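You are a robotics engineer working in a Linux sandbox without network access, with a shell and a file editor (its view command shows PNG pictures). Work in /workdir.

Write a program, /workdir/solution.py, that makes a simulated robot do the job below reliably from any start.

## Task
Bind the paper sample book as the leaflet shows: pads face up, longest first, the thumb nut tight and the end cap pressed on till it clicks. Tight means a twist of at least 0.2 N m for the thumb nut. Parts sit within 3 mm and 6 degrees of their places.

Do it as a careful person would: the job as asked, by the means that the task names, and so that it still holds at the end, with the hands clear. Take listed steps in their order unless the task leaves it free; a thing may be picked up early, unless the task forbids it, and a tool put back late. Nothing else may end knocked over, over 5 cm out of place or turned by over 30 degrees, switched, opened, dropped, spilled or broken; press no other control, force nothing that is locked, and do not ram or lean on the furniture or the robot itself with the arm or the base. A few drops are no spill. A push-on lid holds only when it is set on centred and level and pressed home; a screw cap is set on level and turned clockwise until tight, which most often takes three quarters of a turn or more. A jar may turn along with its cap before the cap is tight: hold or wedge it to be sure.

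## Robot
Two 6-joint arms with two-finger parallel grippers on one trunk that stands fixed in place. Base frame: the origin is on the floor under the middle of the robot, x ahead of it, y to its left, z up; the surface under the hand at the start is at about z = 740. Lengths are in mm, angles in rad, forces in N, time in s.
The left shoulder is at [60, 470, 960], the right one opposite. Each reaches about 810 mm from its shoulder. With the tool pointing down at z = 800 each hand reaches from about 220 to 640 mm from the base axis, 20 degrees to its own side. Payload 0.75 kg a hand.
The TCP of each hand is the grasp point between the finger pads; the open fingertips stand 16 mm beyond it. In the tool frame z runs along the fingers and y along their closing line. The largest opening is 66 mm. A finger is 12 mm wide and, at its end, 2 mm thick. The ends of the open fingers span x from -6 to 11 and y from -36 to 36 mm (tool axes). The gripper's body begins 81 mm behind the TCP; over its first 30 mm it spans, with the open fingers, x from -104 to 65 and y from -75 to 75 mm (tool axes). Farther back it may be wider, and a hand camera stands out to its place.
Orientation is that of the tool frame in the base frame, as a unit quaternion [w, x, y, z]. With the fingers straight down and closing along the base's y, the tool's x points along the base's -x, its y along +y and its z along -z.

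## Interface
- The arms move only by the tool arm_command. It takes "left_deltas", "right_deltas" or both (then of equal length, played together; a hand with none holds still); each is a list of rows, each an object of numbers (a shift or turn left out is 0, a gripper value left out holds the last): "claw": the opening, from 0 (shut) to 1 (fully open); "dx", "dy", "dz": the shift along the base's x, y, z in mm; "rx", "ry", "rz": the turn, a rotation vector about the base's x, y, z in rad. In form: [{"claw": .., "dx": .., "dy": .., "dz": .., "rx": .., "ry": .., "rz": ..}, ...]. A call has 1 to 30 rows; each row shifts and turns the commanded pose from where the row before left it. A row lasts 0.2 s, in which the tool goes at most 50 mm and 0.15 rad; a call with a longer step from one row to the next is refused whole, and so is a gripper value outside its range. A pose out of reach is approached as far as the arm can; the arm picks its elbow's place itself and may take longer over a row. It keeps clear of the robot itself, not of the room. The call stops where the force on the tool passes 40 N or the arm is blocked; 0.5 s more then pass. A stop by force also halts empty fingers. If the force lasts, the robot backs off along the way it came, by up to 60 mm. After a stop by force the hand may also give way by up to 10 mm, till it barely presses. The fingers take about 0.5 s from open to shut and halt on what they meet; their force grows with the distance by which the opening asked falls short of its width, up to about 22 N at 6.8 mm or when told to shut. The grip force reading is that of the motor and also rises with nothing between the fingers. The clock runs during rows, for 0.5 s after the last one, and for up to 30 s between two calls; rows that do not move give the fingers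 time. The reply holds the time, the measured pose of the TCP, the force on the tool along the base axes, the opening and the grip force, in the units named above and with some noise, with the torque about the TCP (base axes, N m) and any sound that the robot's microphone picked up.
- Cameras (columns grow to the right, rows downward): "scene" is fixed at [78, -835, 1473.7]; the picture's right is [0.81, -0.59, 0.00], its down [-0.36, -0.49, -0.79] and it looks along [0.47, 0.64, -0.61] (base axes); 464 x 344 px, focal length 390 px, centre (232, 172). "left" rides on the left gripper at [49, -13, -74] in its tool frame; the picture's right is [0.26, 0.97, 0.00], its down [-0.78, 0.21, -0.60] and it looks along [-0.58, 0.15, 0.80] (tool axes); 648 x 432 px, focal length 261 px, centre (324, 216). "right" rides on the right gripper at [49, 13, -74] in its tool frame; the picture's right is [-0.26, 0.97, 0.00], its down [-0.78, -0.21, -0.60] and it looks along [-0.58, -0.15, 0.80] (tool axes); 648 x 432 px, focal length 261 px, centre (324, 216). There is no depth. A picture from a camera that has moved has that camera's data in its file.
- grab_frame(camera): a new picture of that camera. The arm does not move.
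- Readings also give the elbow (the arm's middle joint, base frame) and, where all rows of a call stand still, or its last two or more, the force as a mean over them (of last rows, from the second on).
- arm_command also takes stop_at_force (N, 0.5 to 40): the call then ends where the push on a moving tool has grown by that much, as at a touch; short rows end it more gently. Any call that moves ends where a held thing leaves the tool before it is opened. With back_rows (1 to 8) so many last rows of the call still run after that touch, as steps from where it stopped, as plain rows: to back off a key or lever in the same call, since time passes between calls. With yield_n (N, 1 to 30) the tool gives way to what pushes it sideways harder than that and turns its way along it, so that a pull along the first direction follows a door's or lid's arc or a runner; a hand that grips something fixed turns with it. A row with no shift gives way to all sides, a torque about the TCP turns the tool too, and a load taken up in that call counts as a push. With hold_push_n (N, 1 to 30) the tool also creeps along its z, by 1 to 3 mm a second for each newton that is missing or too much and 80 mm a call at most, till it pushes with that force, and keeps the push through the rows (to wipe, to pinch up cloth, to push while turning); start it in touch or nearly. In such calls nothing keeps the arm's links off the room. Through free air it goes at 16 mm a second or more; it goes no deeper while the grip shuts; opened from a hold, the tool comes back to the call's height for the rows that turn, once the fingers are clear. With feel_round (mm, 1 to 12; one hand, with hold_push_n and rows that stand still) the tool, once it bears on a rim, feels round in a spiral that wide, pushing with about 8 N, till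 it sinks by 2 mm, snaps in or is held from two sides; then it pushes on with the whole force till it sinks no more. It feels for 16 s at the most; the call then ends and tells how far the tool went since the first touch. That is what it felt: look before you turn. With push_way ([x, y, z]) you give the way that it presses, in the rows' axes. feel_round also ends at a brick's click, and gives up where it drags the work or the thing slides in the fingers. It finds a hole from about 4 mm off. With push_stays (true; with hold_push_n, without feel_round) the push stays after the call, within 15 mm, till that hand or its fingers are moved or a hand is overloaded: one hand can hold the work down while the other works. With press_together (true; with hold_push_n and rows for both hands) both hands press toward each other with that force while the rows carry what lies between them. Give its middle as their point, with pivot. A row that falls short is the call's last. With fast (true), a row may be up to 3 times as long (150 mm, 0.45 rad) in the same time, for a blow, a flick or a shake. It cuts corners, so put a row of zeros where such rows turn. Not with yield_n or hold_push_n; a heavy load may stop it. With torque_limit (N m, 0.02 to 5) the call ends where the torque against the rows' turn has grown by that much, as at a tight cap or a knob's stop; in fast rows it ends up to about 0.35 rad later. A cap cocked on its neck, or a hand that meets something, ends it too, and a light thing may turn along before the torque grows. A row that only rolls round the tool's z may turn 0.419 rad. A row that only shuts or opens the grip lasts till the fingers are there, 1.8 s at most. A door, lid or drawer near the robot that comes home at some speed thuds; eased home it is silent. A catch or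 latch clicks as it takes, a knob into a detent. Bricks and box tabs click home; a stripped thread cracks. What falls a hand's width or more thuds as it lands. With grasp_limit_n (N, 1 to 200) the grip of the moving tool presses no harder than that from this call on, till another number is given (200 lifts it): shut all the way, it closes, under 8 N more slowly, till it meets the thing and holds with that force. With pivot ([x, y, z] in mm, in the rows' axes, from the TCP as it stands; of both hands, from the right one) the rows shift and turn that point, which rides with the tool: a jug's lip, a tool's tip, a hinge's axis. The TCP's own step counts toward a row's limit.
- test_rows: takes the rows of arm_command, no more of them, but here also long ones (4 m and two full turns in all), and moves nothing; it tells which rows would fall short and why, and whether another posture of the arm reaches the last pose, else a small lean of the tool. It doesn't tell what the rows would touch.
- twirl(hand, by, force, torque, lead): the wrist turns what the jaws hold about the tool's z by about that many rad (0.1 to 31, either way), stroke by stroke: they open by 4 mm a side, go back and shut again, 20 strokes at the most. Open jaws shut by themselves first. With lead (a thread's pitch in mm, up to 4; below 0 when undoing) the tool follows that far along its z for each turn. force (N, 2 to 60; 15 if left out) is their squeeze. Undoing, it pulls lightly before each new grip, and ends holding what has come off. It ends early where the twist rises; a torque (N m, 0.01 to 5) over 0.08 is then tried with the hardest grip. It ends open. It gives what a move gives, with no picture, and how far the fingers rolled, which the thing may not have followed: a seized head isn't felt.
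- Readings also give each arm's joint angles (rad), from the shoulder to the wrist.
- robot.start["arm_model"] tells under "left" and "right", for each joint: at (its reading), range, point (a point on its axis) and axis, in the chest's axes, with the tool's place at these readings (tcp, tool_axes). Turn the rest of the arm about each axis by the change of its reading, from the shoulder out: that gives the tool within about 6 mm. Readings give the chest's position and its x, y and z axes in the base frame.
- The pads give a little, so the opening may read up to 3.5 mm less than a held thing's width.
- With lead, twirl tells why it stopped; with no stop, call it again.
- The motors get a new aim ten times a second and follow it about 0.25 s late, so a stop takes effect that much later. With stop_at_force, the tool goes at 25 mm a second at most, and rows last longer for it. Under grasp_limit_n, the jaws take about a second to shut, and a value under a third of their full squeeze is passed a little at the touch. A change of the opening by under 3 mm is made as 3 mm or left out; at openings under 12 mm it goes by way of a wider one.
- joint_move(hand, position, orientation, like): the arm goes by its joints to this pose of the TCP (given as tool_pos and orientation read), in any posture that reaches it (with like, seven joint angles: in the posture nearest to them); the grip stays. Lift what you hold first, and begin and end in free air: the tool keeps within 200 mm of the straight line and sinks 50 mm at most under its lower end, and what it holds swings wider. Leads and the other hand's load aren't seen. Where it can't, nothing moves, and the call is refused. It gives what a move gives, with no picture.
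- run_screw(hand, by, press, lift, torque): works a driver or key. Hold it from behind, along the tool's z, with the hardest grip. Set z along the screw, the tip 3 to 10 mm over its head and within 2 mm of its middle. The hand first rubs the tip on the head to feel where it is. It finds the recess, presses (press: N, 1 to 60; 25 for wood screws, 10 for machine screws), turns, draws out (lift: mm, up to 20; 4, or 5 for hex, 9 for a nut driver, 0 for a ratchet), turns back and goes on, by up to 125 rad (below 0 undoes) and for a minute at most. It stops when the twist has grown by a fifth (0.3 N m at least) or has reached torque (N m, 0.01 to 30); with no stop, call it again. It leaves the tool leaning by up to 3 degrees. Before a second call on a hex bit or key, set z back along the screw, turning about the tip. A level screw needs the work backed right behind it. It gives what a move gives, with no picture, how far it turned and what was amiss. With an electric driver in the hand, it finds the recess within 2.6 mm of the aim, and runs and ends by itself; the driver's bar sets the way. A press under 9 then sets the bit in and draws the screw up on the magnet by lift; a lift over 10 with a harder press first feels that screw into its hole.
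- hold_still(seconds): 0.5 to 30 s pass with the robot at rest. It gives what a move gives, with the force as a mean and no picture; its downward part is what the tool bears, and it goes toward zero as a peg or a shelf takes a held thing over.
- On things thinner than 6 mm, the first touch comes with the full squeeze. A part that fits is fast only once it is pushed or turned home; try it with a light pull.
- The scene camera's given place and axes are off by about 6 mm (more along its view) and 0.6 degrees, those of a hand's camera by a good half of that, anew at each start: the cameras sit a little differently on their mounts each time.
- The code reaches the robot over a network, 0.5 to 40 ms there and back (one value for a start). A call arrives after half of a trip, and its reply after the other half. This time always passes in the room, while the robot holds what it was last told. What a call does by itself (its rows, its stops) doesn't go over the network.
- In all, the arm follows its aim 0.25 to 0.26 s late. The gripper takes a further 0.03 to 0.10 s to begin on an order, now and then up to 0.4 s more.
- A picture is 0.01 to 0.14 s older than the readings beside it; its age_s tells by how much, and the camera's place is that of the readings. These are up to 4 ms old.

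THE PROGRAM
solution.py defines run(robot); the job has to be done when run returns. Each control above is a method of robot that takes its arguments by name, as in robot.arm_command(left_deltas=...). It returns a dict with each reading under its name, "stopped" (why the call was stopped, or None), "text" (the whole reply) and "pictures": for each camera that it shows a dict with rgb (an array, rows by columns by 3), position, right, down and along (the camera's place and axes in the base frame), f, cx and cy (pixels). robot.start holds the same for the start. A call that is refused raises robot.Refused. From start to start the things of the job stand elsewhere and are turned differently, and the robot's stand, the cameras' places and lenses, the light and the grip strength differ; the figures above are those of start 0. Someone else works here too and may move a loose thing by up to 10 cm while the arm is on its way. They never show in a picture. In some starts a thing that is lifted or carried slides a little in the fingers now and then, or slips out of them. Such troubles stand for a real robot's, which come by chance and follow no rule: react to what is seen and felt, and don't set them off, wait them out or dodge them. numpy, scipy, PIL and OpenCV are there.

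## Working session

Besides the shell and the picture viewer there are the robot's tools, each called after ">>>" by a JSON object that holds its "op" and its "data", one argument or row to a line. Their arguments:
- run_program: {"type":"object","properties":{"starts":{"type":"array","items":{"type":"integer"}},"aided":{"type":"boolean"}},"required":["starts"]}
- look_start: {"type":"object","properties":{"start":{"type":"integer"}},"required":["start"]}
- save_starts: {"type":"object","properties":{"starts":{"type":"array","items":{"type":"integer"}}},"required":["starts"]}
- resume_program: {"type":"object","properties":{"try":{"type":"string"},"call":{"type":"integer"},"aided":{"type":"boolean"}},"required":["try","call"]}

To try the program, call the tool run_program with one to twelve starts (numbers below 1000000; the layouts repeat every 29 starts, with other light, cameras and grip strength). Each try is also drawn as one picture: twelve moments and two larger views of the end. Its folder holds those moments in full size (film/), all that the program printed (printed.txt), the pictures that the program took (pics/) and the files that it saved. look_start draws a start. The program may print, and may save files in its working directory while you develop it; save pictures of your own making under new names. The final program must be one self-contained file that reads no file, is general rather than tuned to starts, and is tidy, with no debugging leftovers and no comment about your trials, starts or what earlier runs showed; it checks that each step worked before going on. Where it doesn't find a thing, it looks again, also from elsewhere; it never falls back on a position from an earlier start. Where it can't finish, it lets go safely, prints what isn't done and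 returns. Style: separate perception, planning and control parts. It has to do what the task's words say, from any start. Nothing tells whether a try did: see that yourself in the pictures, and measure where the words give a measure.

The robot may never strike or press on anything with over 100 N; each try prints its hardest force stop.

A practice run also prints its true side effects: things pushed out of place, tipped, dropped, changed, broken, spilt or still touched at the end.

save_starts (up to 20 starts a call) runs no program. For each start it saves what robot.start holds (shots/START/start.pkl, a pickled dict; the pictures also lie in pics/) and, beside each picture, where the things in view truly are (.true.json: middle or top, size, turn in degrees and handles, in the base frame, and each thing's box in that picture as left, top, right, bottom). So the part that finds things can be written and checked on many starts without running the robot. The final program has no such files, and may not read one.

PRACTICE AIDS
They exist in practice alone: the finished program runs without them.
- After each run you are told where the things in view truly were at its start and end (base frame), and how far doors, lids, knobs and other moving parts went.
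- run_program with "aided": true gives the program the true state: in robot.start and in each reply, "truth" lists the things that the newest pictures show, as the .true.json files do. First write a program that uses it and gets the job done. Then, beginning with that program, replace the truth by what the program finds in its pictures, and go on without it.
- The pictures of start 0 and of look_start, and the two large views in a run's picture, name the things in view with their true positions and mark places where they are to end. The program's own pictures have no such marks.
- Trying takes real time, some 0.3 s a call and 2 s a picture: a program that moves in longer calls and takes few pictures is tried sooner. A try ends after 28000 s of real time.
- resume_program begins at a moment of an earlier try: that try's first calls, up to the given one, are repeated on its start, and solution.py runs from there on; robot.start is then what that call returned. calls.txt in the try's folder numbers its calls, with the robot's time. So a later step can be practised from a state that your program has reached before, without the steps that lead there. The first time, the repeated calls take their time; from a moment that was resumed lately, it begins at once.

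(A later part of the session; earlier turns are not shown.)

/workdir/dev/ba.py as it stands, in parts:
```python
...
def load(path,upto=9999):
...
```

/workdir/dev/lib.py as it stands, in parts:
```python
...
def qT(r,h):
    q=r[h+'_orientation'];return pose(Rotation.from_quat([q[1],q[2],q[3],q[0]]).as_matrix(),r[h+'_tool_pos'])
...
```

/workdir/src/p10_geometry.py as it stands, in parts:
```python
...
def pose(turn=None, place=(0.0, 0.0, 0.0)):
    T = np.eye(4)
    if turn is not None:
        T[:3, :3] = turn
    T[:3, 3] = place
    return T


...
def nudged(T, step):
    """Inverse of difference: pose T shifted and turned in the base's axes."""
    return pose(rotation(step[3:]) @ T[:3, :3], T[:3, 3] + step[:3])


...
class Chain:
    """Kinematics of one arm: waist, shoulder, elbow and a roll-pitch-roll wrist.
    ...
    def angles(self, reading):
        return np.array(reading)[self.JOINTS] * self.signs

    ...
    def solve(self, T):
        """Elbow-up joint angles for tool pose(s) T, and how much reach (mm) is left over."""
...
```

```bash
cd /workdir && cat dev/trace.py dev/sm.py dev/x6.py dev/xlib.py dev/ed.py dev/lib.py dev/replay.py; ls; ls runs 2>/dev/null | tail
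```

```text
# ---- development only ----
import pickle as _pickle, time as _time, functools as _ft, traceback as _tb
np.set_printoptions(precision=2,suppress=True,linewidth=200)
class Recorder:
    def __init__(s,robot):
        s._r=robot; s.start=robot.start; s.Refused=robot.Refused; s.log=[('start',{},robot.start,0.)]; s.t=0; s.notes=[]; s.moves=[]; s.seen={}
    def __getattr__(s,name):
        f=getattr(s._r,name)
        def call(**kw):
            try: r=f(**kw)
            except s.Refused as e:
                s.log.append((name,kw,'refused: '+str(e),0)); note('REFUSED',name,str(e)[:150]); raise
            s.log.append((name,kw,r,_time.process_time())); s.t=r.get('time_s',s.t)
            ex=[l for l in r.get('text','').split('\n') if l and not l.startswith(('left','right','chest','time','stops so','truth'))]
            if ex and name!='grab_frame': note('!',name,*ex)
            for t in r.get('truth',[]):
                c=np.r_[t['centre'],t['yaw'],t['tilt']];n=t['name']
                if not any(k in n for k in('sample','cover','clamp p','thumb','end cap')): continue
                o=s.seen.get(n);s.seen[n]=c
                if o is not None and (np.abs(c-o)>[1.5,1.5,1.5,2.5,2.5]).any(): note('T',n.split()[0] if 'stand' not in n else 'stand',o,'->',c)
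            return r
        return call
_R=None;_depth=[0]
def note(*a):
    _R.notes.append(f"{_R.t:6.1f} #{len(_R.log)-1:<4d}"+' '*_depth[0]+' '.join(_f(x) for x in a))
def _f(x):
    if isinstance(x,Thing): return x.name.split()[0]
    if isinstance(x,Arm): return x.hand[0].upper()
    if isinstance(x,Route): return f"route[{x.hand} c{x.cost:.1f} {_g(x.grasp)} {'' if x.spot is None else _f(x.spot)}]"
    if isinstance(x,Sighting): return f"sh{x.share:.2f} sc{x.score:.2f} sp{x.spill:.2f} mk{x.marks:.2f}"
    if isinstance(x,Picture): return 'pic'
    if isinstance(x,np.ndarray) and x.shape==(4,4): return f"({x[0,3]:.1f},{x[1,3]:.1f},{x[2,3]:.1f} y{np.degrees(heading(x)):.1f} s{np.degrees(min(slope(x),np.pi-slope(x))):.1f})"
    if isinstance(x,float): return f"{x:.2f}"
    if isinstance(x,(list,tuple)): return '['+' '.join(_f(y) for y in x[:5])+']'
    return str(x)
def _g(g):
    d=-g.tool[:3,2];return f"x{g.tool[0,3]:.0f} lean{np.degrees(np.arcsin(g.tool[2,0])):.0f} turn{np.degrees(np.arctan2(-g.tool[0,1],g.tool[1,1])):.0f} w{g.width:.0f}"
def _wrap(cls,name,after=None,enter=True):
    f=getattr(cls,name,None)
    if f is None: return
    def g(self,*a,**k):
        if enter: note('>',name,*a)
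        _depth[0]+=1
        try: r=f(self,*a,**k)
        finally: _depth[0]-=1
        x=after(self,r,*a,**k) if after else [r]
        if x is not None and (after or r is not None): note('<',name,*x)
        return r
    setattr(cls,name,g)
_D=np.array([1,1,1,57.3,57.3,57.3])
for _n in 'bind sweep inspect drag_stand pull pick lose put_down aim thread check_seat screw_on press_on set_aside turn_over reseat restore_stand final_check tighten'.split(): _wrap(Binder,_n)
_wrap(Binder,'line_up',lambda s,r,arm,*a,**k:[difference(s.offset(arm),np.eye(4))*_D],False)
_wrap(Binder,'reached',lambda s,r,arm,h,*a,**k:[h,r,difference(s.offset(arm),np.eye(4))*_D if arm.held else ''],False)
_tn=Arm.turn
def _tn2(s,turns,*a,**k):
    q=s.q;_tn(s,turns,*a,**k);note('turn',(turns*1e3).round(1),'err',((s.q-q-turns)*1e3).round(1),s.chain.jacobian(q)[:3]@(s.q-q-turns))
Arm.turn=_tn2
import io as _io,os as _os
class _P(_pickle.Pickler):
    def persistent_id(s,o):
        if isinstance(o,Thing): return 'T'+o.name
        if isinstance(o,Recorder): return 'R'
        if isinstance(o,Planner): return 'P'
        if isinstance(o,type) and globals().get(o.__name__) is o and o.__module__==World.__module__: return 'C'+o.__name__
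class _U(_pickle.Unpickler):
    def persistent_load(s,i): return _R if i=='R' else None if i=='P' else globals()[i[1:]] if i[0]=='C' else {t.name:t for t in THINGS+[POST]}[i[1:]]
    def find_class(s,m,n): return globals()[n] if n in('World','Arm','Eyes','Chain','Floor','Route','Grasp') else super().find_class(m,n)
def checkpoint(B,name):
    b=_io.BytesIO();_P(b).dump(dict(vars(B)));import zlib;open(f'cp_{name}.pkl','wb').write(zlib.compress(b.getvalue(),1));note('checkpoint',name)
def restore(path):
    B=Binder.__new__(Binder);vars(B).update(_U(_io.BytesIO(__import__('zlib').decompress(open(path,'rb').read()))).load());B.planner=Planner(B.world,B.eyes);return B
_bd=Binder.bind
def _bd2(s,part):
    if part not in s.eyes.bound: checkpoint(s,part.name.split()[0])
    return _bd(s,part)
Binder.bind=_bd2
_wrap(World,'observe',lambda s,r,hand,th,g:[hand[0],th,g,s.poses[th]],False)
_wrap(Arm,'set_opening',lambda s,r,o:[s,float(o),s.opening] if o==0 else None,False)
_wrap(Arm,'move',lambda s,r,goal,*a,**k:[s,goal,r*_D,s.reply[s.hand+'_force']],False)
_mg=Eyes.measure_grip
def _mg2(s,arm,pic,*a,**k):
    g0=arm.grip;r=_mg(s,arm,pic,*a,**k);note('grip',r,difference(inverse(g0)@arm.grip,np.eye(4))*_D,'tip',carry(inverse(arm.grip),FINGERTIP));return r
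Eyes.measure_grip=_mg2
_ln=Arm.learn
def _ln2(s,aim,way):
    _R.moves.append((s.hand,len(_R.log)-1,s._before,aim,way,s.q,s.lag.copy()));_ln(s,aim,way)
Arm.learn=_ln2
_fo=Arm.follow
def _fo2(s,*a,**k):
    s._before=s.q;return _fo(s,*a,**k)
Arm.follow=_fo2
_wrap(Arm,'wiggle')
_wrap(Arm,'roll',lambda s,r,a,*x,**k:[float(a),r,s.q[5],s.twist(),s.opening],False)
_wrap(Arm,'press',lambda s,r,f:[f,s.tool(),s.reply[s.hand+'_force'],s.heard],False)
_ft0=Picture.fit
def _ft2(s,thing,*a):
    r=_ft0(s,thing,*a)
    if _VERBOSE and r: note('  fit',thing,r,r.pose)
    return r
_VERBOSE=False
Picture.fit=_ft2
_run=run
def run(robot):
    global _R
    _R=Recorder(robot)
    try: _run(_R)
    except Exception: note(_tb.format_exc());print(_tb.format_exc()[-600:])
    finally:
        open('notes.txt','w').write('\n'.join(_R.notes)+'\n')
        _pickle.dump(_R.seen,open('seen.pkl','wb'));_pickle.dump(_R.log,open('log.pkl','wb'));_pickle.dump(_R.moves,open('moves.pkl','wb'));print('cpu',round(_time.process_time()))
"""summary of runs: verdict from the truth, retries and anomalies"""
import sys,re,glob,pickle,numpy as np,os
np.set_printoptions(precision=1,suppress=True,linewidth=200)
ORD='white pink yellow blue green orange purple cream red cover clamp thumb end'.split()
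LEN=[168,157,146,135,124,113,102,91,80,70,56]
def verdict(d):
    last=pickle.load(open(d+'/seen.pkl','rb')) if os.path.exists(d+'/seen.pkl') else None
    if not last: return '?'
    g={('stand' if 'stand' in k else k.split()[0]):v for k,v in last.items()};S=g['stand'];a=np.radians(S[3]);R=np.array([[np.cos(a),np.sin(a)],[-np.sin(a),np.cos(a)]]);bad=[]
    Z=[757.5+7*k for k in range(9)]+[819.5,825,835,853];X=[l/2-14 for l in LEN]+[0,0]
    for n,x,z in zip(ORD,X,Z):
        if n not in g: bad.append(n+'?');continue
        p=g[n];e=np.r_[R@(p[:2]-S[:2])+[70.2-x,0],p[2]-z];y=(p[3]-S[3]+180)%360-180
        if n=='clamp': y=(y+90)%180-90
        if n in('thumb','end'): y=0
        if np.abs(e).max()>2.6 or abs(y)>4 or p[4]>4 or (n=='end' and p[2]>853): bad.append(f'{n}{e}y{y}t{p[4]}')
    return 'OK' if not bad else 'BAD '+' '.join(bad[:3])+(' ...' if len(bad)>3 else '')
for pat in sys.argv[1:]:
  for d in sorted(glob.glob(f'/workdir/runs/{pat}*'),key=lambda d:(d.split('/')[-1][:3],int(d.split('start')[1]))):
    N=open(d+'/notes.txt').read().split('\n');part=None;ev=[];cnt={}
    for l in N:
        m=re.match(r'\s*([\d.]+) #(\d+) *(.*)',l)
        if not m:
            if 'Error' in l: ev.append(l)
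            continue
        i,t=m.group(2),m.group(3)
        def add(x): ev.append(f'{part}#{i}:{x}')
        if t.startswith('> bind'): part=t.split()[2][:3];picks=0
        if t.startswith('> pick'):
            picks+=1
            if picks>2: add('pick%d'%picks)
        if t.startswith('< reached') and 'False' in t: add('miss'+t.split()[2][:2])
        if t.startswith(('> sweep','> pull','> drag','> lose','> set_aside','> turn_over','> restore','> recover')) and part: add(t.split()[1])
        if t.startswith('< aim False') or t.startswith('< check_seat False'): add(t.split()[1]+'F')
        if t.startswith('grip False'): add('gripF')
        if t.startswith('grip True'):
            v=np.array(re.search(r'\[(.*?)\]',t).group(1).split(),float)
            if np.abs(v[:3]).max()>3.0 or np.abs(v[3:]).max()>4: add(f'slid{np.abs(v[:3]).max():.0f}mm{np.abs(v[3:]).max():.0f}deg')
        if t.startswith('!') and not any(k in t for k in('snap','torque grew','since the first')): add(t[2:90].replace('arm_command','').replace('the commanded pose is now the measured one',''))
        if t.startswith('T '):
            n=t.split()[1];o,c=[np.array(x.split(),float) for x in re.findall(r'\[(.*?)\]',t)]
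            if (n[:3]!=part and np.abs(o-c)[:3].max()>6 and (n=='stand' or c[2]<757 and o[2]<757 and n!='white')) or (c[4]>30 and o[4]<=30 and c[2]<775): add(f'T {n}{o}->{c}')
    print(d.split('/')[-1],N[-2].split()[0],verdict(d),open(d+'/printed.txt').read().strip().replace('\n',' | ')[-200:]);print('    ','; '.join(ev[:40]))

def tr(name):
    return [np.array(t['centre']+[t['yaw'],t['tilt']]) for t in _R.log[-1][2].get('truth',[]) if any(n in t['name'] for n in name)]
def trial(self,arm,part):
    for k,(r,a) in enumerate([(2,0),(2,1.57),(2,3.14),(2,4.7),(3.3,.8),(3.3,2.4),(3.3,3.9),(3.3,5.5)]):
        self.aim(arm)
        S=self.world.poses[STAND];look=self.eyes.look_of(STAND);sc=self.eyes.screens(STAND,arm)
        p=self.eyes.picture(arm);arm.read(self.robot.hold_still(seconds=.5));p2=self.eyes.picture(arm)
        p0=Picture(_R.log[-4][2]['pictures'][arm.hand],p.camera,np.median(self.eyes.whites[arm.hand],0));p0.clear=p.clear
        note('AGE',*[difference(x.fit(look,S,[2.,2,.1,.001,.001,.02],sc).pose,S)[:2] for x in(p0,p,p2)])
        self.eyes.locate(arm,p2,STAND)
        S=self.world.poses[STAND];self.world.poses[STAND]=shift(r*np.cos(a),r*np.sin(a))@S
        self.line_up(arm);self.lower(arm,self.offset(arm)[2,3]-TALL_POST-1.0);self.world.poses[STAND]=S
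        note('BEFORE',self.offset(arm)[:3,3],tr(['stand',part.name[:5]]))
        arm.send([{"dz":0.}]*3,hold_push_n=8,feel_round=4,push_way=[0,0,-1]);arm.command,arm.synced=arm.nominal.tool(arm.q),False
        ok=self.reached(arm,TALL_POST-4.);note('AFTER',ok,self.offset(arm)[:3,3],tr(['stand',part.name[:5]]))
        arm.move(shift(z=TALL_POST+18-self.offset(arm)[2,3])@arm.tool(),free=False)
    return True
def _t2(self,arm,part):
    trial(self,arm,part);self.thread(arm,part) if part in SLABS else None
    raise Stuck('end')
_th=Binder.thread
def _t1(self,arm,part):
    trial(self,arm,part);return _th(self,arm,part)
Binder.screw_on=_t2;Binder.thread=_t1
def _run(robot):
    B=Binder(robot);B.sweep(THINGS,whole=True)
    try: B.bind(SLABS[0]);B.bind(NUT)
    except Stuck as e: print(e)
import numpy as np, time, pickle
from scipy.spatial.transform import Rotation as Rot

def q2R(q): return Rot.from_quat([q[1],q[2],q[3],q[0]]).as_matrix()
DOWN=np.diag([-1.,1,-1])
def pose(yaw,pitch=0): return Rot.from_euler('z',yaw,degrees=True).as_matrix()@Rot.from_euler('y',-pitch,degrees=True).as_matrix()@DOWN
class X:
    def __init__(s,robot):
        s.robot=robot; s.log=[]; s.last=robot.start
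        s.cmd={h:(np.array(robot.start[h+'_tool_pos']),q2R(robot.start[h+'_orientation'])) for h in('left','right')}
        s.log.append(('start',{},robot.start,dict(s.cmd)))
    def call(s,name,**kw):
        r=getattr(s.robot,name)(**kw)
        s.log.append((name,kw,r,dict(s.cmd)))
        if 'time_s' in r: s.last=r
        return r
    def save(s): pickle.dump(s.log,open('log.pkl','wb'))
    def rows(s,h,p,R,step=40,claw=None):
        p0,R0=s.cmd[h]; p=np.array(p,float)
        rv=Rot.from_matrix(R@R0.T).as_rotvec(); d=p-p0
        n=int(max(1,np.ceil(np.linalg.norm(d)/step),np.ceil(np.linalg.norm(rv)/0.13)))
        row=dict(dx=d[0]/n,dy=d[1]/n,dz=d[2]/n,rx=rv[0]/n,ry=rv[1]/n,rz=rv[2]/n)
        if claw is not None: row['claw']=claw
        s.cmd[h]=(p,R)
        return [row]*n
    def go(s,h,p,R,claw=None,step=40,extra=0,**kw):
        r=s.call('arm_command',**{h+'_deltas':s.rows(h,p,R,step,claw)+[{'dx':0}]*extra},**kw)
        s.show(h,r); return r
    def show(s,h,r):
        p,R=s.cmd[h]
        e=Rot.from_matrix(q2R(r[h+'_orientation'])@R.T).as_rotvec()
        print(len(s.log)-1,h,np.round(p,1),'err',np.round(np.array(r[h+'_tool_pos'])-p,1),np.round(np.degrees(e),1),'F',r[h+'_force'],'w',r[h+'_grip_width'],r[h+'_grasp_force'],r['stopped'],r['time_s'])
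    def settle(s,h,p,R,n=2):
        p=np.array(p,float); s.go(h,p,R)
        for i in range(n):
            e=p-np.array(s.last[h+'_tool_pos']); E=R@q2R(s.last[h+'_orientation']).T
            s.go(h,s.cmd[h][0]+e,E@s.cmd[h][1])
    def grab(s,c): return s.call('grab_frame',camera=c)
def sub(path,*pairs):
    p='/workdir/'+path;s=open(p).read()
    for a,b in zip(pairs[::2],pairs[1::2]):
        assert s.count(a)==1,(path,s.count(a),a[:70])
        s=s.replace(a,b)
    open(p,'w').write(s)
def between(path,a,b,new):
    p='/workdir/'+path;s=open(p).read();assert s.count(a)==1,(s.count(a),a);i=s.index(a);j=s.index(b,i+len(a)) if b else len(s);open(p,'w').write(s[:i]+new+s[j:])
import glob,pickle,json,sys,time
for _f in sorted(glob.glob('/workdir/src/p*.py')): exec(compile(open(_f).read(),_f,'exec'))
np.set_printoptions(precision=2,suppress=True,linewidth=170)
def qT(r,h):
    q=r[h+'_orientation'];return pose(Rotation.from_quat([q[1],q[2],q[3],q[0]]).as_matrix(),r[h+'_tool_pos'])
def camT(p): return from_axes([p['right'],p['down'],p['along']],p['position'])
def start(s): return pickle.load(open(f'/workdir/shots/{s}/start.pkl','rb'))
def true_poses(things):
    out={}
    for t in things:
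        for th in THINGS:
            if t['name'].split()[0]==th.name.split()[0] or (th is STAND and 'stand' in t['name']):
                T=level(*t['centre'],np.radians(t['yaw']))@shift(-th.body.middle[0]);T[2,3]=t['foot_top_z'][0]-th.body.low[2];out[th]=T
    return out
def truth_at(s):
    return true_poses([t for c in('scene','left','right') for t in json.load(open(f'/workdir/shots/{s}/pics/000_{c}.true.json'))['things']])
def draw(pic,sights,scale=2,mask=True):
    im=np.clip(pic.image*170,0,255).astype(np.uint8)
    if mask: im[pic.clear==0,2]=np.maximum(im[pic.clear==0,2],80)
    im=cv2.resize(im,None,fx=scale,fy=scale,interpolation=cv2.INTER_CUBIC)[:,:,::-1].copy()
    for f in sights:
        if f is None: continue
        for u,m in zip(pic.project(carry(f.pose,f.edges.points)),f.matched):
            cv2.circle(im,tuple(np.round((u+.5)*scale-.5).astype(int).tolist()),1,(0,255,0) if m else (0,0,255),-1)
    return im
def sheet(ims,cols,out='/workdir/v/m.png'):
    ims=list(ims)
    while len(ims)%cols: ims.append(ims[0]*0)
    cv2.imwrite(out,np.vstack([np.hstack(ims[i:i+cols]) for i in range(0,len(ims),cols)]))
"""replay a logged run through the current sources; hooks may be added by the importer"""
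from lib import *
import lib,os
class Done(BaseException): pass
class Fake:
    class Refused(Exception): pass
    def __init__(s,run,stop=10**9):
        s.L=pickle.load(open(f'/workdir/runs/{run}/log.pkl','rb'));s.i=0;s.start=s.L[0][2];s.stop=stop
    def __getattr__(s,name):
        def call(**kw):
            s.i+=1
            if s.i>=len(s.L) or s.i>s.stop: raise Done
            n,k,r,_=s.L[s.i]
            if n!=name: print('diverged at',s.i,name,n);raise Done
            if isinstance(r,str): raise s.Refused(r)
            return r
        return call
def replay(run,stop=10**9,onpic=None,cp=None):
    import re
    R=Fake(run,stop)
    if cp:
        R.i=int(re.search(r'#(\d+) +checkpoint '+cp,open(f'/workdir/runs/{run}/notes.txt').read()).group(1));B=load_cp(f'{run}/cp_{cp}.pkl',R)
        B.work=lambda:[B.bind(p) for p in PARTS if p not in B.eyes.bound]
    else: B=Binder(R)
    lib.note=lib.checkpoint=lambda *a:None
    if onpic:
        f=B.eyes.picture
        def g(arm,*a,**k):
            p=f(arm,*a,**k);onpic(R.i,B,arm,p);return p
        B.eyes.picture=g
    try: B.work()
    except (Done,Stuck): pass
    return B
import io,zlib
def load_cp(path,R=None):
    class U(pickle.Unpickler):
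        def persistent_load(s,i): return R if i=='R' else None if i=='P' else getattr(lib,i[1:]) if i[0]=='C' else {t.name:t for t in THINGS+[POST]}[i[1:]]
        def find_class(s,m,n): return getattr(lib,n) if n in('World','Arm','Eyes','Chain','Floor','Route','Grasp') else super().find_class(m,n)
    B=Binder.__new__(Binder);vars(B).update(U(io.BytesIO(zlib.decompress(open('/workdir/runs/'+path,'rb').read()))).load());B.planner=Planner(B.world,B.eyes);return B
def at(B,run,i,_c={}):
    """picture i of a run, seen with the state B"""
    if run not in _c: _c[run]=pickle.load(open(f'/workdir/runs/{run}/log.pkl','rb'))
    L=_c[run];hand=L[i][1]['camera'];arm=B.arms[hand]
    j=max(k for k in range(i) if isinstance(L[k][2],dict) and hand+'_tool_pos' in L[k][2]);arm.read(L[j][2])
    class R:
        def grab_frame(s,**k): return L[i][2]
    B.eyes.robot=R();return arm,B.eyes.picture(arm)
__pycache__
dev
mk.sh
pics
runs
shots
solution.py
src
start0
v
016_start17
017_start17
018_start17
019_start17
020_start17
021_start1
021_start17
021_start2
021_start4
022_start17
```

View /workdir/start0/pics/000_scene.png

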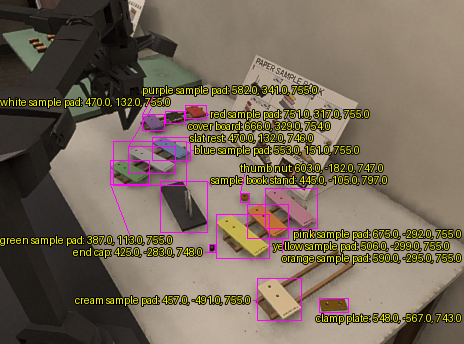

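```bash
cd /workdir/dev && python3 sm.py 021; grep -n -B14 -A12 "#89 .*!" ../runs/021_start2/notes.txt | cut -c1-220; echo ------; grep -n -B14 -A12 "#456 .*!" ../runs/021_start2/notes.txt | cut -c1-220
```

```text
021_start1 851.3 ? cpu 39
     whi#70:miss68; pin#87:gripF; pin#108:pick3; blu#169:slid6mm0deg; ora#251:miss95; ora#253:miss95; ora#260:miss95; ora#265:miss68; pur#306:miss68; pur#309:miss68; cre#340:miss68; cla#455:miss68; cla#458:miss68
021_start2 804.7 ? cpu 36
     pin#73:pull; pin#89: stopped in row 3 (right hand): the force on the tool passed its limit at 40 ; pin#116:pick3; blu#171:pull; blu#211:slid4mm1deg; red#396:miss68; cla#456: stopped in row 1 (right hand): the force on the tool passed its limit at 40 ; end#592:gripF; end#595:gripF
021_start4 878.4 ? cpu 43
     whi#69:miss95; pin#90:gripF; pin#103:gripF; pin#106:pick3; pin#116:gripF; pin#119:pick4; pin#142:pick5; pin#162:miss95; gre#285:miss68; cla#501:miss68; cla#504:miss68; thu#527:gripF; thu#547:miss95; thu#549:miss95; thu#556:miss95; thu#558:miss95; thu#565:miss95
021_start17 660.4 ? Not done: set aside | cpu 41
     pin#76:pull; pin#98:slid11mm8deg; pin#99:joint_move stopped (right hand): the held thing left the tool; the commanded pose is now; pin#99:lose; pin#112:gripF; pin#115:pick3; pin#122:T orange[ 585. -393.  755.  -98.    0.]->[ 578. -388.  755. -113.    0.]; pin#132:pick4; pin#142:slid3mm1deg; pin#152:miss68; cre#362:miss95; red#389:slid5mm1deg; red#403: stopped in row 5 (right hand): the held thing left the tool; the commanded p; red#405:pick3; cov#471:miss95; cov#473:miss95; cov#480:miss95; thu#552:miss95; thu#554:miss95; thu#562:miss95; thu#564:miss95; thu#570:miss95; thu#572:miss95; thu#579:miss95; thu#581:miss95; thu#590:miss95; thu#592:miss95
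146-  82.7 #76    < inspect pic
147-  86.2 #79    < move R (666.2,-297.8,784.5 y-163.9 s22.9) [ 0.74 -0.05  0.5  -0.11 -0.32  0.02] [-9.60 -3.00 4.60]
148-  87.6 #80    < move R (666.2,-297.8,774.0 y-163.9 s22.9) [ 1.21 -0.2   2.46  0.   -0.38  0.12] [-5.80 -1.00 6.00]
149-  89.3 #81     T pink [ 670. -286.  755.  -82.    0.] -> [ 644. -290.  755.  -82.    0.]
150-  89.3 #81    < move R (638.5,-301.4,774.0 y-163.9 s22.9) [ 2.43 -1.19  2.35  0.19 -0.47  0.26] [22.70 5.90 -1.60]
151-  90.7 #82    < move R (640.9,-302.6,806.4 y-163.6 s23.4) [ -3.88  -1.6  -10.32  -0.1    1.14  -0.04] [1.80 0.50 -8.70]
152-  90.7 #82    > inspect R pink
153-  92.8 #85     < observe r pink sh0.84 sc1.00 sp0.02 mk1.00 (629.9,-239.1,752.1 y-82.5 s0.0)
154-  92.8 #85    < inspect pic
155-  92.8 #85   > pick pink route[right c16.1 x8 lean11 turn-10 w48 (356.0,-352.5,740.0 y90.0 s0.0)]
156-  92.8 #85    > inspect R pink (630.1,-247.0,767.6 y87.7 s11.5)
157-  94.9 #87     < observe r pink sh1.00 sc0.99 sp0.02 mk1.00 (630.2,-238.9,752.1 y-82.4 s0.0)
158-  94.9 #87    < inspect pic
159-  96.5 #88    < move R (630.4,-249.7,781.3 y87.9 s11.5) [-0.06 -0.75 -0.43  0.19  0.    0.12] [-31.70 -10.30 3.10]
160:  97.6 #89     ! arm_command stopped in row 3 (right hand): the force on the tool passed its limit at 40 N (the readings are from after the stop); the commanded pose is now the measured one
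161-  97.6 #89    < move R (630.4,-248.3,774.4 y87.9 s11.5) [ 4.32  0.1  14.37  0.56 -1.1   0.1 ] [14.30 4.70 1.00]
162-  99.0 #90    < move R (630.4,-248.3,774.4 y87.9 s11.5) [ 0.56 -1.13  2.33 -0.12 -0.47  0.2 ] [2.10 -0.10 -1.10]
163- 100.3 #91    < move R (630.5,-246.9,767.6 y87.9 s11.5) [ 3.68  0.4  13.83  0.67 -1.31  0.12] [-26.80 -8.10 3.60]
164- 102.1 #92    turn [ 0.  22.3  0.   0.   0.   0. ] err [ -1.2 -16.7  22.1   1.9 -15.1  -7.4] [ 0.84 -0.24  3.65]
165- 103.2 #93     T pink [ 643. -290.  755.  -82.    0.] -> [ 636. -289.  755.  -85.    0.]
166- 103.2 #93     T orange [ 587. -303.  755.  -82.    0.] -> [ 585. -304.  755.  -84.    0.]
167- 103.2 #93    < set_opening R 0.00 0.00
168- 104.4 #94     T pink [ 636. -289.  755.  -85.    0.] -> [ 636. -284.  757.  -75.    4.]
169- 106.0 #95     T pink [ 636. -284.  757.  -75.    4.] -> [ 636. -285.  755.  -75.    0.]
170- 106.0 #95    < move R (630.1,-255.8,811.7 y87.9 s11.5) [ 1.91 -0.45  4.64  0.15 -0.67  0.19] [-4.60 -0.10 -7.80]
171- 106.0 #95   > pick pink route[right c16.2 x8 lean11 turn-10 w48 (356.0,-352.5,740.0 y90.0 s0.0)]
172- 106.0 #95    > inspect R pink (630.5,-246.9,767.6 y87.9 s11.5)
------
741- 517.3 #445    < inspect pic
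742- 517.3 #445   < check_seat True
743- 517.3 #445  < thread True
744- 517.3 #445 checkpoint clamp
745- 517.3 #445 > bind clamp
746- 517.3 #445  > pick clamp route[right c2.6 x6 lean0 turn-0 w26 ]
747- 517.3 #445   > inspect R clamp (653.6,-528.4,756.3 y-98.2 s0.0)
748- 521.5 #448    < observe r clamp sh1.00 sc0.95 sp0.11 mk1.00 (652.6,-534.0,740.1 y81.8 s0.0)
749- 521.5 #448   < inspect pic
750- 522.9 #450   < observe r clamp sh1.00 sc0.95 sp0.10 mk1.00 (652.8,-534.0,740.1 y81.8 s0.0)
751- 525.3 #452   < move R (653.6,-528.6,770.2 y-98.2 s0.0) [-2.12 -0.26 -3.36 -0.03  0.85 -0.24] [-18.70 2.20 4.10]
752- 526.5 #453   < move R (653.6,-528.6,763.2 y-98.2 s0.0) [ 1.59 -0.27  2.64  0.   -0.21 -0.25] [30.70 -3.40 -4.70]
753- 527.9 #454   < move R (653.6,-528.6,756.2 y-98.2 s0.0) [ 1.4  -0.49  3.46 -0.12 -0.37  0.02] [0.50 -0.50 6.30]
754- 529.0 #455   turn [0.  5.8 0.  0.  0.  0. ] err [-0.1 -5.1 12.1 -0.6 -6.9 -0.2] [-0.74 -0.14 -0.54]
755: 530.0 #456    ! arm_command stopped in row 1 (right hand): the force on the tool passed its limit at 40 N (the readings are from after the stop); the commanded pose is now the measured one
756- 530.0 #456    T clamp [ 662. -504.  743.  -97.    0.] -> [ 663. -505.  746.  -97.    0.]
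757- 530.0 #456   < set_opening R 0.00 25.50
758- 531.6 #457    T clamp [ 663. -505.  746.  -97.    0.] -> [ 669. -505.  795.  -97.    2.]
759- 531.6 #457   < move R (653.9,-529.7,793.8 y-98.2 s0.3) [ 6.27 -0.57 14.49 -0.06 -1.68 -0.08] [-0.70 0.00 -9.00]
760- 531.6 #458   grip True [-0.52 -0.28 -0.08  0.02 -0.1  -0.11] tip [2.35 0.29 3.34]
761- 531.6 #458  < pick route[right c1.4 x6 lean0 turn-0 w26 ]
762- 531.6 #458  > thread R clamp
763- 531.6 #458   > aim R
764- 534.3 #459    T clamp [ 669. -505.  795.  -97.    2.] -> [ 424.  -75.  881. -176.    1.]
765- 534.3 #460    grip True [-0.38  0.11  0.14 -0.02 -0.22  0.19] tip [2.74 0.16 3.2 ]
766- 534.3 #460    < observe r stand sh0.36 sc1.00 sp0.06 mk0.85 (394.4,-86.3,753.8 y3.1 s0.0)
767- 534.3 #460   < aim True
```

```bash
cd /workdir/dev && sed -n 172,215p ../runs/021_start2/notes.txt | cut -c1-200; echo -----; grep -n -A48 "> bind pink" ../runs/021_start4/notes.txt | cut -c1-200 | head -90
```

```text
 106.0 #95    > inspect R pink (630.5,-246.9,767.6 y87.9 s11.5)
 107.1 #97     < observe r pink sh0.90 sc1.00 sp0.02 mk1.00 (615.7,-235.7,752.0 y-75.4 s0.0)
 107.1 #97    < inspect pic
 111.3 #100   < observe r pink sh0.48 sc1.00 sp0.02 mk1.00 (615.8,-234.1,752.1 y-75.4 s0.0)
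 115.5 #103   < observe r pink sh1.00 sc0.99 sp0.02 mk1.00 (616.0,-233.9,752.1 y-75.3 s0.0)
 117.3 #104   < move R (617.4,-244.5,781.3 y94.9 s11.5) [-3.34 -0.88 -9.71 -0.04  1.    0.29] [35.10 11.20 -5.80]
 118.4 #105   < move R (617.3,-243.1,774.4 y94.9 s11.5) [ 1.29 -0.95  2.31  0.17 -0.18  0.17] [6.40 1.90 -2.00]
 119.8 #106   < move R (617.2,-241.7,767.5 y94.9 s11.5) [ 0.16 -2.53 -1.93  0.06  0.05  0.08] [-3.80 -2.80 4.70]
 121.2 #107    T pink [ 636. -285.  755.  -75.    0.] -> [ 633. -286.  756.  -78.    1.]
 121.2 #107   < set_opening R 0.00 48.50
 122.8 #108    T pink [ 633. -286.  756.  -78.    1.] -> [ 626. -287.  777.  -80.    2.]
 122.8 #108    T orange [ 584. -304.  755.  -82.    0.] -> [ 580. -305.  755.  -80.    0.]
 122.8 #108    T thumb [ 585. -204.  747.   29.    0.] -> [ 583. -203.  747.   22.    0.]
 122.8 #108   < move R (616.5,-243.9,798.6 y94.9 s11.5) [ -3.77  -1.49 -14.16  -0.38   1.28   0.08] [-2.50 0.60 -8.90]
 122.8 #109   grip True [ 0.06 -0.26 -1.7  -0.23 -1.74  3.89] tip [ 4.47 -0.05 -1.6 ]
 122.8 #109  < pick route[right c15.4 x8 lean11 turn-10 w48 (356.0,-352.5,740.0 y90.0 s0.0)]
 122.8 #109  > put_down R (356.0,-352.5,740.0 y90.0 s0.0)
 123.9 #110   T pink [ 626. -287.  777.  -80.    2.] -> [ 615. -292.  822.  -80.    3.]
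 126.7 #111   T pink [ 615. -292.  822.  -80.    3.] -> [ 361. -280.  778.   91.    0.]
 126.7 #112   grip True [ 0.22 -0.05 -0.2   0.05  0.04 -0.05] tip [ 4.24  0.   -1.4 ]
 128.1 #113    T pink [ 361. -280.  778.   91.    0.] -> [ 361. -279.  755.   91.    1.]
 128.1 #113   < move R (356.3,-342.3,763.1 y-93.8 s13.2) [ 0.53  1.36  1.27  0.39 -0.08  0.32] [3.30 2.70 5.90]
 129.5 #114    T pink [ 361. -279.  755.   91.    1.] -> [ 360. -281.  746.   91.    0.]
 129.5 #114   < move R (356.3,-342.3,753.4 y-93.8 s13.2) [-0.29 -0.46  2.26  0.16  0.2  -0.  ] [-13.00 -5.70 16.00]
 130.4 #115    T pink [ 360. -281.  746.   91.    0.] -> [ 361. -282.  743.   91.    0.]
 132.0 #116   < move R (359.9,-332.3,800.0 y-94.1 s12.9) [-0.84 -1.28 -0.56  0.01 -0.19 -0.42] [-1.20 -1.50 -11.20]
 132.0 #116  > pick pink route[right c1.9 x6 lean0 turn-0 w48 ]
 132.0 #116   > inspect R pink (355.7,-347.5,758.7 y-90.0 s0.3)
 133.1 #118    < observe r pink sh0.92 sc0.99 sp0.02 mk1.00 (356.0,-352.9,740.0 y90.3 s0.0)
 133.1 #118   < inspect pic
 134.2 #120   < observe r pink sh1.00 sc1.00 sp0.02 mk1.00 (356.0,-353.1,740.0 y90.3 s0.0)
 135.9 #121   < move R (355.9,-347.6,770.1 y-89.7 s0.0) [ 0.9  -0.36  0.33 -0.12 -0.12 -0.22] [2.10 0.30 5.50]
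 137.0 #122   < move R (355.9,-347.6,763.1 y-89.7 s0.0) [-0.41  0.27  0.76 -0.09 -0.2  -0.06] [3.20 1.50 6.80]
 138.4 #123   < move R (355.9,-347.6,756.1 y-89.7 s0.0) [-0.92 -1.47 -1.02  0.23  0.38 -0.45] [-9.00 -1.80 6.00]
 139.9 #124   < set_opening R 0.00 47.40
 141.4 #125    T pink [ 361. -281.  744.   91.    0.] -> [ 362. -282.  778.   91.    0.]
 141.4 #125   < move R (356.1,-348.4,790.3 y-90.2 s0.4) [ 0.08 -1.29  0.31 -0.16 -0.06 -0.19] [-1.70 -0.60 -11.70]
 141.4 #126   grip True [-0.34 -0.07 -0.36 -0.1   0.2  -0.33] tip [2.58 0.06 0.1 ]
 141.4 #126  < pick route[right c-0.1 x6 lean0 turn-0 w48 ]
 141.4 #126  > thread R pink
 141.4 #126   > aim R
 142.6 #127    T pink [ 362. -282.  778.   91.    0.] -> [ 361. -282.  827.   90.    0.]
 144.8 #128    T pink [ 361. -282.  827.   90.    0.] -> [481. -93. 874.   4.   1.]
 144.8 #129    grip True [-0.09  0.02 -0.15  0.11  0.01 -0.02] tip [2.67 0.04 0.26]
-----
149:  83.2 #79  > bind pink
150-  83.2 #79   > pick pink route[right c14.2 x72 lean23 turn-10 w48 (420.5,-96.0,740.0 y180.0 s0.0)]
151-  83.2 #79    > inspect R pink (675.6,-433.9,767.2 y77.1 s22.9)
152-  88.7 #82     < observe r pink sh0.93 sc1.00 sp0.02 mk1.00 (679.2,-362.4,752.1 y-93.3 s0.0)
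153-  88.7 #82    < inspect pic
154-  90.0 #84    < observe r pink sh0.78 sc1.00 sp0.02 mk1.00 (678.5,-362.8,752.1 y-93.3 s0.0)
155-  91.5 #85    < move R (671.9,-439.9,780.1 y77.0 s22.9) [-0.87 -1.79 -2.11 -0.33  0.15 -0.17] [-26.20 0.80 5.60]
156-  92.7 #86    < move R (672.5,-437.3,773.6 y77.0 s22.9) [ 0.17 -1.58 -1.02 -0.32  0.02 -0.06] [-16.30 0.00 4.30]
157-  94.0 #87    < move R (673.1,-434.6,767.2 y77.0 s22.9) [ 0.31 -1.55 -2.33 -0.42 -0.19 -0.26] [-28.80 1.30 4.50]
158-  95.4 #88     T pink [ 671. -423.  755.  -93.    0.] -> [ 671. -422.  756.  -96.    0.]
159-  95.4 #88    < set_opening R 0.00 48.60
160-  97.0 #89     T pink [ 671. -422.  756.  -96.    0.] -> [ 670. -424.  785.  -96.    0.]
161-  97.0 #89    < move R (673.2,-435.3,800.0 y76.9 s22.6) [-1.19 -1.66 -5.5  -0.52  0.38 -0.03] [8.90 -1.10 -8.10]
162-  97.0 #90    grip False [0. 0. 0. 0. 0. 0.] tip [64.53 -0.07 -0.45]
163-  98.9 #91     T pink [ 670. -424.  785.  -96.    0.] -> [ 670. -422.  756.  -96.    0.]
164-  98.9 #91    < move R (673.1,-434.6,767.2 y77.0 s22.9) [-0.78 -1.08 -1.84 -0.43  0.1  -0.17] [-21.50 0.70 5.20]
165- 101.4 #93    < move R (669.2,-451.7,808.6 y77.0 s22.9) [-0.45 -1.29 -4.83 -0.44  0.28 -0.27] [31.80 -1.70 -6.70]
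166- 101.4 #93   > pick pink route[right c13.9 x72 lean23 turn-10 w48 (420.5,-96.0,740.0 y180.0 s0.0)]
167- 101.4 #93    > inspect R pink (673.1,-434.6,767.2 y77.0 s22.9)
168- 102.6 #95     < observe r pink sh0.92 sc1.00 sp0.02 mk1.00 (680.3,-362.8,752.1 y-96.5 s0.0)
169- 102.6 #95    < inspect pic
170- 103.8 #97    < observe r pink sh0.78 sc1.00 sp0.02 mk1.00 (680.6,-362.4,752.0 y-96.4 s0.0)
171- 105.3 #98    < move R (669.7,-439.0,780.0 y73.8 s22.9) [-0.43 -0.92 -2.15 -0.31  0.2   0.03] [-25.60 1.10 4.60]
172- 106.5 #99    < move R (670.5,-436.4,773.6 y73.8 s22.9) [ 0.62 -1.09 -1.01 -0.49 -0.23 -0.05] [-17.30 0.00 5.30]
173- 107.8 #100   < move R (671.2,-433.8,767.1 y73.8 s22.9) [-0.23 -0.75 -1.67 -0.28  0.37 -0.38] [-28.10 1.70 4.00]
174- 109.3 #101    T pink [ 670. -422.  755.  -96.    0.] -> [ 671. -420.  756. -100.    0.]
175- 109.3 #101   < set_opening R 0.00 48.40
176- 110.8 #102    T pink [ 671. -420.  756. -100.    0.] -> [ 670. -420.  784. -100.    1.]
177- 110.8 #102   < move R (671.8,-434.1,799.8 y73.3 s22.6) [-1.56 -0.48 -5.63 -0.18  0.73 -0.02] [6.30 -0.20 -8.30]
178- 110.8 #103   grip False [0. 0. 0. 0. 0. 0.] tip [63.99 -0.56 -0.55]
179- 112.8 #104    T pink [ 670. -420.  784. -100.    1.] -> [ 669. -421.  755. -100.    0.]
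180- 112.8 #104   < move R (671.2,-433.8,767.1 y73.8 s22.9) [-1.57 -1.36 -2.47 -0.35  0.52 -0.24] [-13.70 0.40 6.10]
181- 115.4 #106   < move R (666.4,-450.6,808.6 y73.8 s22.9) [-0.62 -1.67 -4.58 -0.18  0.47 -0.25] [28.20 -2.00 -8.00]
182- 115.4 #106  > pick pink route[right c13.6 x72 lean23 turn-10 w48 (420.5,-96.0,740.0 y180.0 s0.0)]
183- 115.4 #106   > inspect R pink (671.2,-433.8,767.1 y73.8 s22.9)
184- 116.6 #108    < observe r pink sh0.90 sc0.99 sp0.02 mk1.00 (683.0,-362.4,752.0 y-100.4 s0.0)
185- 116.6 #108   < inspect pic
186- 117.7 #110   < observe r pink sh0.79 sc1.00 sp0.02 mk1.00 (683.3,-362.0,752.0 y-100.4 s0.0)
187- 119.5 #111   < move R (667.2,-437.7,780.0 y69.9 s22.9) [-0.72 -1.5  -1.76 -0.22  0.23 -0.46] [-24.30 0.20 4.30]
188- 120.6 #112   < move R (668.1,-435.1,773.5 y69.9 s22.9) [-0.02  0.35 -0.92 -0.27  0.03 -0.04] [-25.60 1.00 5.90]
189- 122.0 #113   < move R (669.1,-432.6,767.1 y69.9 s22.9) [ 0.42 -0.04  0.01 -0.26  0.07  0.25] [-25.30 0.00 4.50]
190- 123.4 #114    T pink [ 669. -421.  755. -100.    0.] -> [ 671. -418.  756. -106.    0.]
191- 123.4 #114   < set_opening R 0.00 47.50
192- 124.9 #115    T pink [ 671. -418.  756. -106.    0.] -> [ 669. -419.  785. -106.    1.]
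193- 124.9 #115   < move R (670.2,-431.3,802.7 y70.3 s23.1) [-1.43 -0.7  -5.45 -0.19  0.66  0.15] [3.60 0.50 -9.00]
194- 124.9 #116   grip False [0. 0. 0. 0. 0. 0.] tip [62.18  0.32  2.43]
195- 126.9 #117    T pink [ 669. -419.  786. -106.    1.] -> [ 668. -420.  756. -106.    1.]
196- 126.9 #117   < move R (669.1,-432.6,767.1 y69.9 s22.9) [-1.09 -0.95  0.09 -0.1   0.42  0.33] [-22.90 0.70 7.50]
197- 129.3 #119   < move R (663.0,-449.0,808.5 y69.9 s22.9) [-0.23 -0.48 -1.51 -0.15  0.1   0.24] [26.10 -1.10 -6.50]
```

```bash
cd /workdir/dev && cat > g1.py <<'E'
from replay import *
run=sys.argv[1];L=pickle.load(open(f'/workdir/runs/{run}/log.pkl','rb'));h=sys.argv[4] if len(sys.argv)>4 else 'right'
ch=Chain(L[0][2]['arm_model'][h],L[0][2]['chest position']);print(ch.crook,ch.upper,ch.fore,ch.limits.T)
cmd=None
for i in range(int(sys.argv[2]),int(sys.argv[3])):
    n,k,r,_=L[i]
    if n=='grab_frame' or isinstance(r,str): continue
    if n=='joint_move':
        q=k['orientation'];cmd=pose(Rotation.from_quat([q[1],q[2],q[3],q[0]]).as_matrix(),k['position'])
    elif n=='arm_command' and cmd is not None:
        for row in k[h+'_deltas']: cmd=nudged(cmd,np.array([row.get(x,0) for x in 'dx dy dz rx ry rz'.split()]))
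    q=ch.angles(r[h+'_joint angles'])
    if cmd is not None:
        qc,sp=ch.solve(cmd);print(i,n[:5],'q',q,'cmd-q',((qc-q)*1e3).round(),'spare',sp.round(1),ch.solve(qT(r,h))[1].round(1),r[h+'_force'],r['stopped'] and 'STOP')
    if r['stopped']: cmd=qT(r,h)
E
python3 g1.py 021_start2 83 109; python3 g1.py 021_start2 446 458;python3 g1.py 021_start4 80 94
```

```text
0.19597802423366523 305.911441433628 299.9981999946 [[-3.05 -1.82  0.03 -3.05 -1.83 -3.05]
 [ 3.05  1.22  3.11  3.05  2.2   3.05]]
84 joint q [ 0.33  0.79  1.2  -0.08  0.82  0.41] cmd-q [  2. -50. -19.  -7.  11.  11.] spare 72.5 75.5 [2.4, 0.7, -8.9] None
86 joint q [0.3  1.1  0.58 0.23 1.34 1.91] cmd-q [ -3.  -6. -17.   6.   4.   4.] spare 10.2 11.1 [-31.4, -8.6, 0.7] None
88 arm_c q [0.31 1.16 0.56 0.24 1.29 1.9 ] cmd-q [  4.  -5. -16.   2.  -0.   3.] spare 9.1 9.9 [-31.7, -10.3, 3.1] None
89 arm_c q [0.31 1.16 0.54 0.24 1.3  1.9 ] cmd-q [  4.  12.   1.  -4. -13.   5.] spare 8.8 8.4 [14.3, 4.7, 1.0] STOP
90 arm_c q [0.32 1.17 0.56 0.23 1.28 1.9 ] cmd-q [  2.   9. -24.   2.  11.   9.] spare 9.0 10.3 [2.1, -0.1, -1.1] None
91 arm_c q [0.32 1.16 0.56 0.24 1.27 1.9 ] cmd-q [  4.  28. -34.  -1.  18.  11.] spare 8.1 9.7 [-26.8, -8.1, 3.6] None
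92 arm_c q [0.32 1.17 0.58 0.24 1.26 1.89] cmd-q [ -1.  14. -31.  -0.  17.   8.] spare 9.3 10.8 [4.7, 2.1, 1.8] None
93 arm_c q [0.32 1.17 0.56 0.24 1.27 1.9 ] cmd-q [ -1.  15. -14.  -0.   7.   3.] spare 9.3 10.2 [11.4, 3.3, 3.3] None
94 arm_c q [0.32 1.17 0.58 0.24 1.26 1.9 ] cmd-q [ -1.  14. -30.  -0.  17.   7.] spare 9.3 10.9 [-7.9, -2.3, 0.4] None
95 arm_c q [0.3  1.1  0.56 0.23 1.34 1.9 ] cmd-q [ -3. -27. -17.  -1.  11.   8.] spare 9.1 9.8 [-4.6, -0.1, -7.8] None
96 joint q [0.2  1.05 0.71 0.34 1.29 1.73] cmd-q [ -4. -51.  -5.   8.   4.  -4.] spare 19.7 20.4 [33.2, 6.2, -5.9] None
98 joint q [0.2  1.01 0.72 0.34 1.33 1.74] cmd-q [  0. -53.  -9.  -0.   8.   3.] spare 20.2 20.9 [15.7, 3.2, -5.7] None
99 joint q [ 0.32  1.14  0.52  0.23  1.42 -1.5 ] cmd-q [  4. -14. -12.   1.   4.  -6.] spare 7.3 8.0 [-18.5, -6.3, 0.3] None
101 joint q [ 0.32  1.    0.71  0.24  1.38 -1.51] cmd-q [ -1. -58.  16.   4.  -8.   2.] spare 21.3 20.1 [32.6, 10.2, -2.8] None
102 joint q [0.31 1.15 0.5  0.24 1.44 1.63] cmd-q [ -0. -16.   1.   2.  -5.   7.] spare 6.9 6.6 [10.5, 3.8, 3.6] None
104 arm_c q [0.33 1.13 0.65 0.25 1.27 1.78] cmd-q [  1. -53.  -1.   1.  -5.   8.] spare 15.4 15.6 [35.1, 11.2, -5.8] None
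105 arm_c q [0.33 1.13 0.64 0.24 1.27 1.78] cmd-q [  4. -37.  -3.  -3.  -9.   7.] spare 14.6 14.8 [6.4, 1.9, -2.0] None
106 arm_c q [0.33 1.15 0.65 0.24 1.25 1.78] cmd-q [ 5. -7. -6. -3.  0.  9.] spare 15.0 15.4 [-3.8, -2.8, 4.7] None
107 arm_c q [0.33 1.15 0.64 0.24 1.25 1.78] cmd-q [  5. -12.  -2.  -3.  -3.   7.] spare 15.0 15.0 [-5.6, -2.1, 4.0] None
108 arm_c q [0.33 1.12 0.63 0.24 1.32 1.79] cmd-q [ -1. -60.  -9.  -2.   4.   3.] spare 13.5 14.2 [-2.5, 0.6, -8.9] None
0.19597802423366523 305.911441433628 299.9981999946 [[-3.05 -1.82  0.03 -3.05 -1.83 -3.05]
 [ 3.05  1.22  3.11  3.05  2.2   3.05]]
446 joint q [0.83 0.63 1.05 0.04 1.4  0.86] cmd-q [  0. -52. -10.   1.   2.  -1.] spare 53.6 55.0 [-0.8, -0.4, -8.7] None
447 joint q [ 0.05  0.88  1.06 -0.26  1.02 -1.9 ] cmd-q [-3. -8. -8. -3. -8. -4.] spare 55.0 55.9 [-18.9, -0.9, 3.7] None
449 joint q [-0.09  1.11  0.6   0.04  1.38 -1.49] cmd-q [ -2.  -8. -21.   6.   2.   4.] spare 11.3 12.5 [-31.2, 3.6, 1.6] None
451 arm_c q [-0.09  1.12  0.58  0.04  1.39 -1.49] cmd-q [ -2. -15.  -0.   4.  -5.  -2.] spare 11.3 11.6 [-1.0, -0.5, 2.8] None
452 arm_c q [-0.09  1.17  0.58  0.04  1.34 -1.49] cmd-q [  3. -18.  13.  -1. -19.  -4.] spare 12.0 11.1 [-18.7, 2.2, 4.1] None
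453 arm_c q [-0.09  1.17  0.58  0.04  1.32 -1.49] cmd-q [  1. -58.  15.   4. -13.  -4.] spare 12.0 11.5 [30.7, -3.4, -4.7] None
454 arm_c q [-0.09  1.18  0.59  0.04  1.3  -1.49] cmd-q [ 3. -0.  1. -1. -3.  0.] spare 12.1 12.4 [0.5, -0.5, 6.3] None
455 arm_c q [-0.09  1.18  0.61  0.04  1.29 -1.49] cmd-q [  1.   1. -19.   1.   7.   3.] spare 11.6 12.6 [-19.6, 1.8, 4.1] None
456 arm_c q [-0.09  1.18  0.6   0.04  1.3  -1.49] cmd-q [ 1.  1. -9.  5. -2.  1.] spare 11.6 12.2 [19.3, -0.9, -1.7] STOP
457 arm_c q [-0.09  1.12  0.55  0.04  1.38 -1.49] cmd-q [  0. -45.  14.  -0.  -5.   2.] spare 10.3 9.5 [-0.7, 0.0, -9.0] None
0.19586896884514715 305.85334721071786 300.01178310193086 [[-3.05 -1.82  0.03 -3.05 -1.83 -3.05]
 [ 3.05  1.22  3.11  3.05  2.2   3.05]]
80 joint q [ 0.56  0.23  1.75 -0.22  0.89 -2.41] cmd-q [ -2. -40. -17.   1.   8.  -1.] spare 169.3 172.6 [1.2, 1.8, -9.0] None
81 joint q [-0.04  0.9   0.8   0.26  1.3   2.05] cmd-q [ -4.  -6. -13.   5.   2.   7.] spare 26.5 27.4 [-23.7, 1.7, -0.9] None
83 joint q [-0.09  1.09  0.66  0.38  1.35  1.69] cmd-q [ -4.  -2. -21.   8.   8.  -4.] spare 14.8 15.9 [-29.6, 3.1, 1.8] None
85 arm_c q [-0.07  1.14  0.65  0.39  1.3   1.68] cmd-q [  5.  -4. -19.   3.  -1.  -0.] spare 14.5 15.8 [-26.2, 0.8, 5.6] None
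86 arm_c q [-0.07  1.16  0.64  0.39  1.29  1.69] cmd-q [ 4. -8. -9.  4. -6.  4.] spare 14.1 14.5 [-16.3, 0.0, 4.3] None
87 arm_c q [-0.06  1.17  0.64  0.39  1.27  1.69] cmd-q [  3.  -3. -20.   4.   7.   5.] spare 13.6 14.8 [-28.8, 1.3, 4.5] None
88 arm_c q [-0.06  1.18  0.63  0.39  1.28  1.69] cmd-q [ 2. -8. -9.  4. -4.  3.] spare 13.6 13.9 [-30.2, 1.6, 4.4] None
89 arm_c q [-0.06  1.13  0.63  0.38  1.33  1.71] cmd-q [ -1. -55. -14.   0.   6.   9.] spare 13.2 14.0 [8.9, -1.1, -8.1] None
91 arm_c q [-0.06  1.17  0.64  0.39  1.28  1.69] cmd-q [ -1.  -1. -21.   5.   1.  -2.] spare 13.6 15.0 [-21.5, 0.7, 5.2] None
92 arm_c q [-0.06  1.18  0.64  0.4   1.28  1.68] cmd-q [ -0.  -7. -14.  -0.   1.   2.] spare 13.6 14.3 [-29.7, 2.6, 5.1] None
93 arm_c q [-0.09  1.1   0.66  0.39  1.34  1.69] cmd-q [ -4. -54.  -4.  -1.   8.   6.] spare 16.0 16.3 [31.8, -1.7, -6.7] None
```

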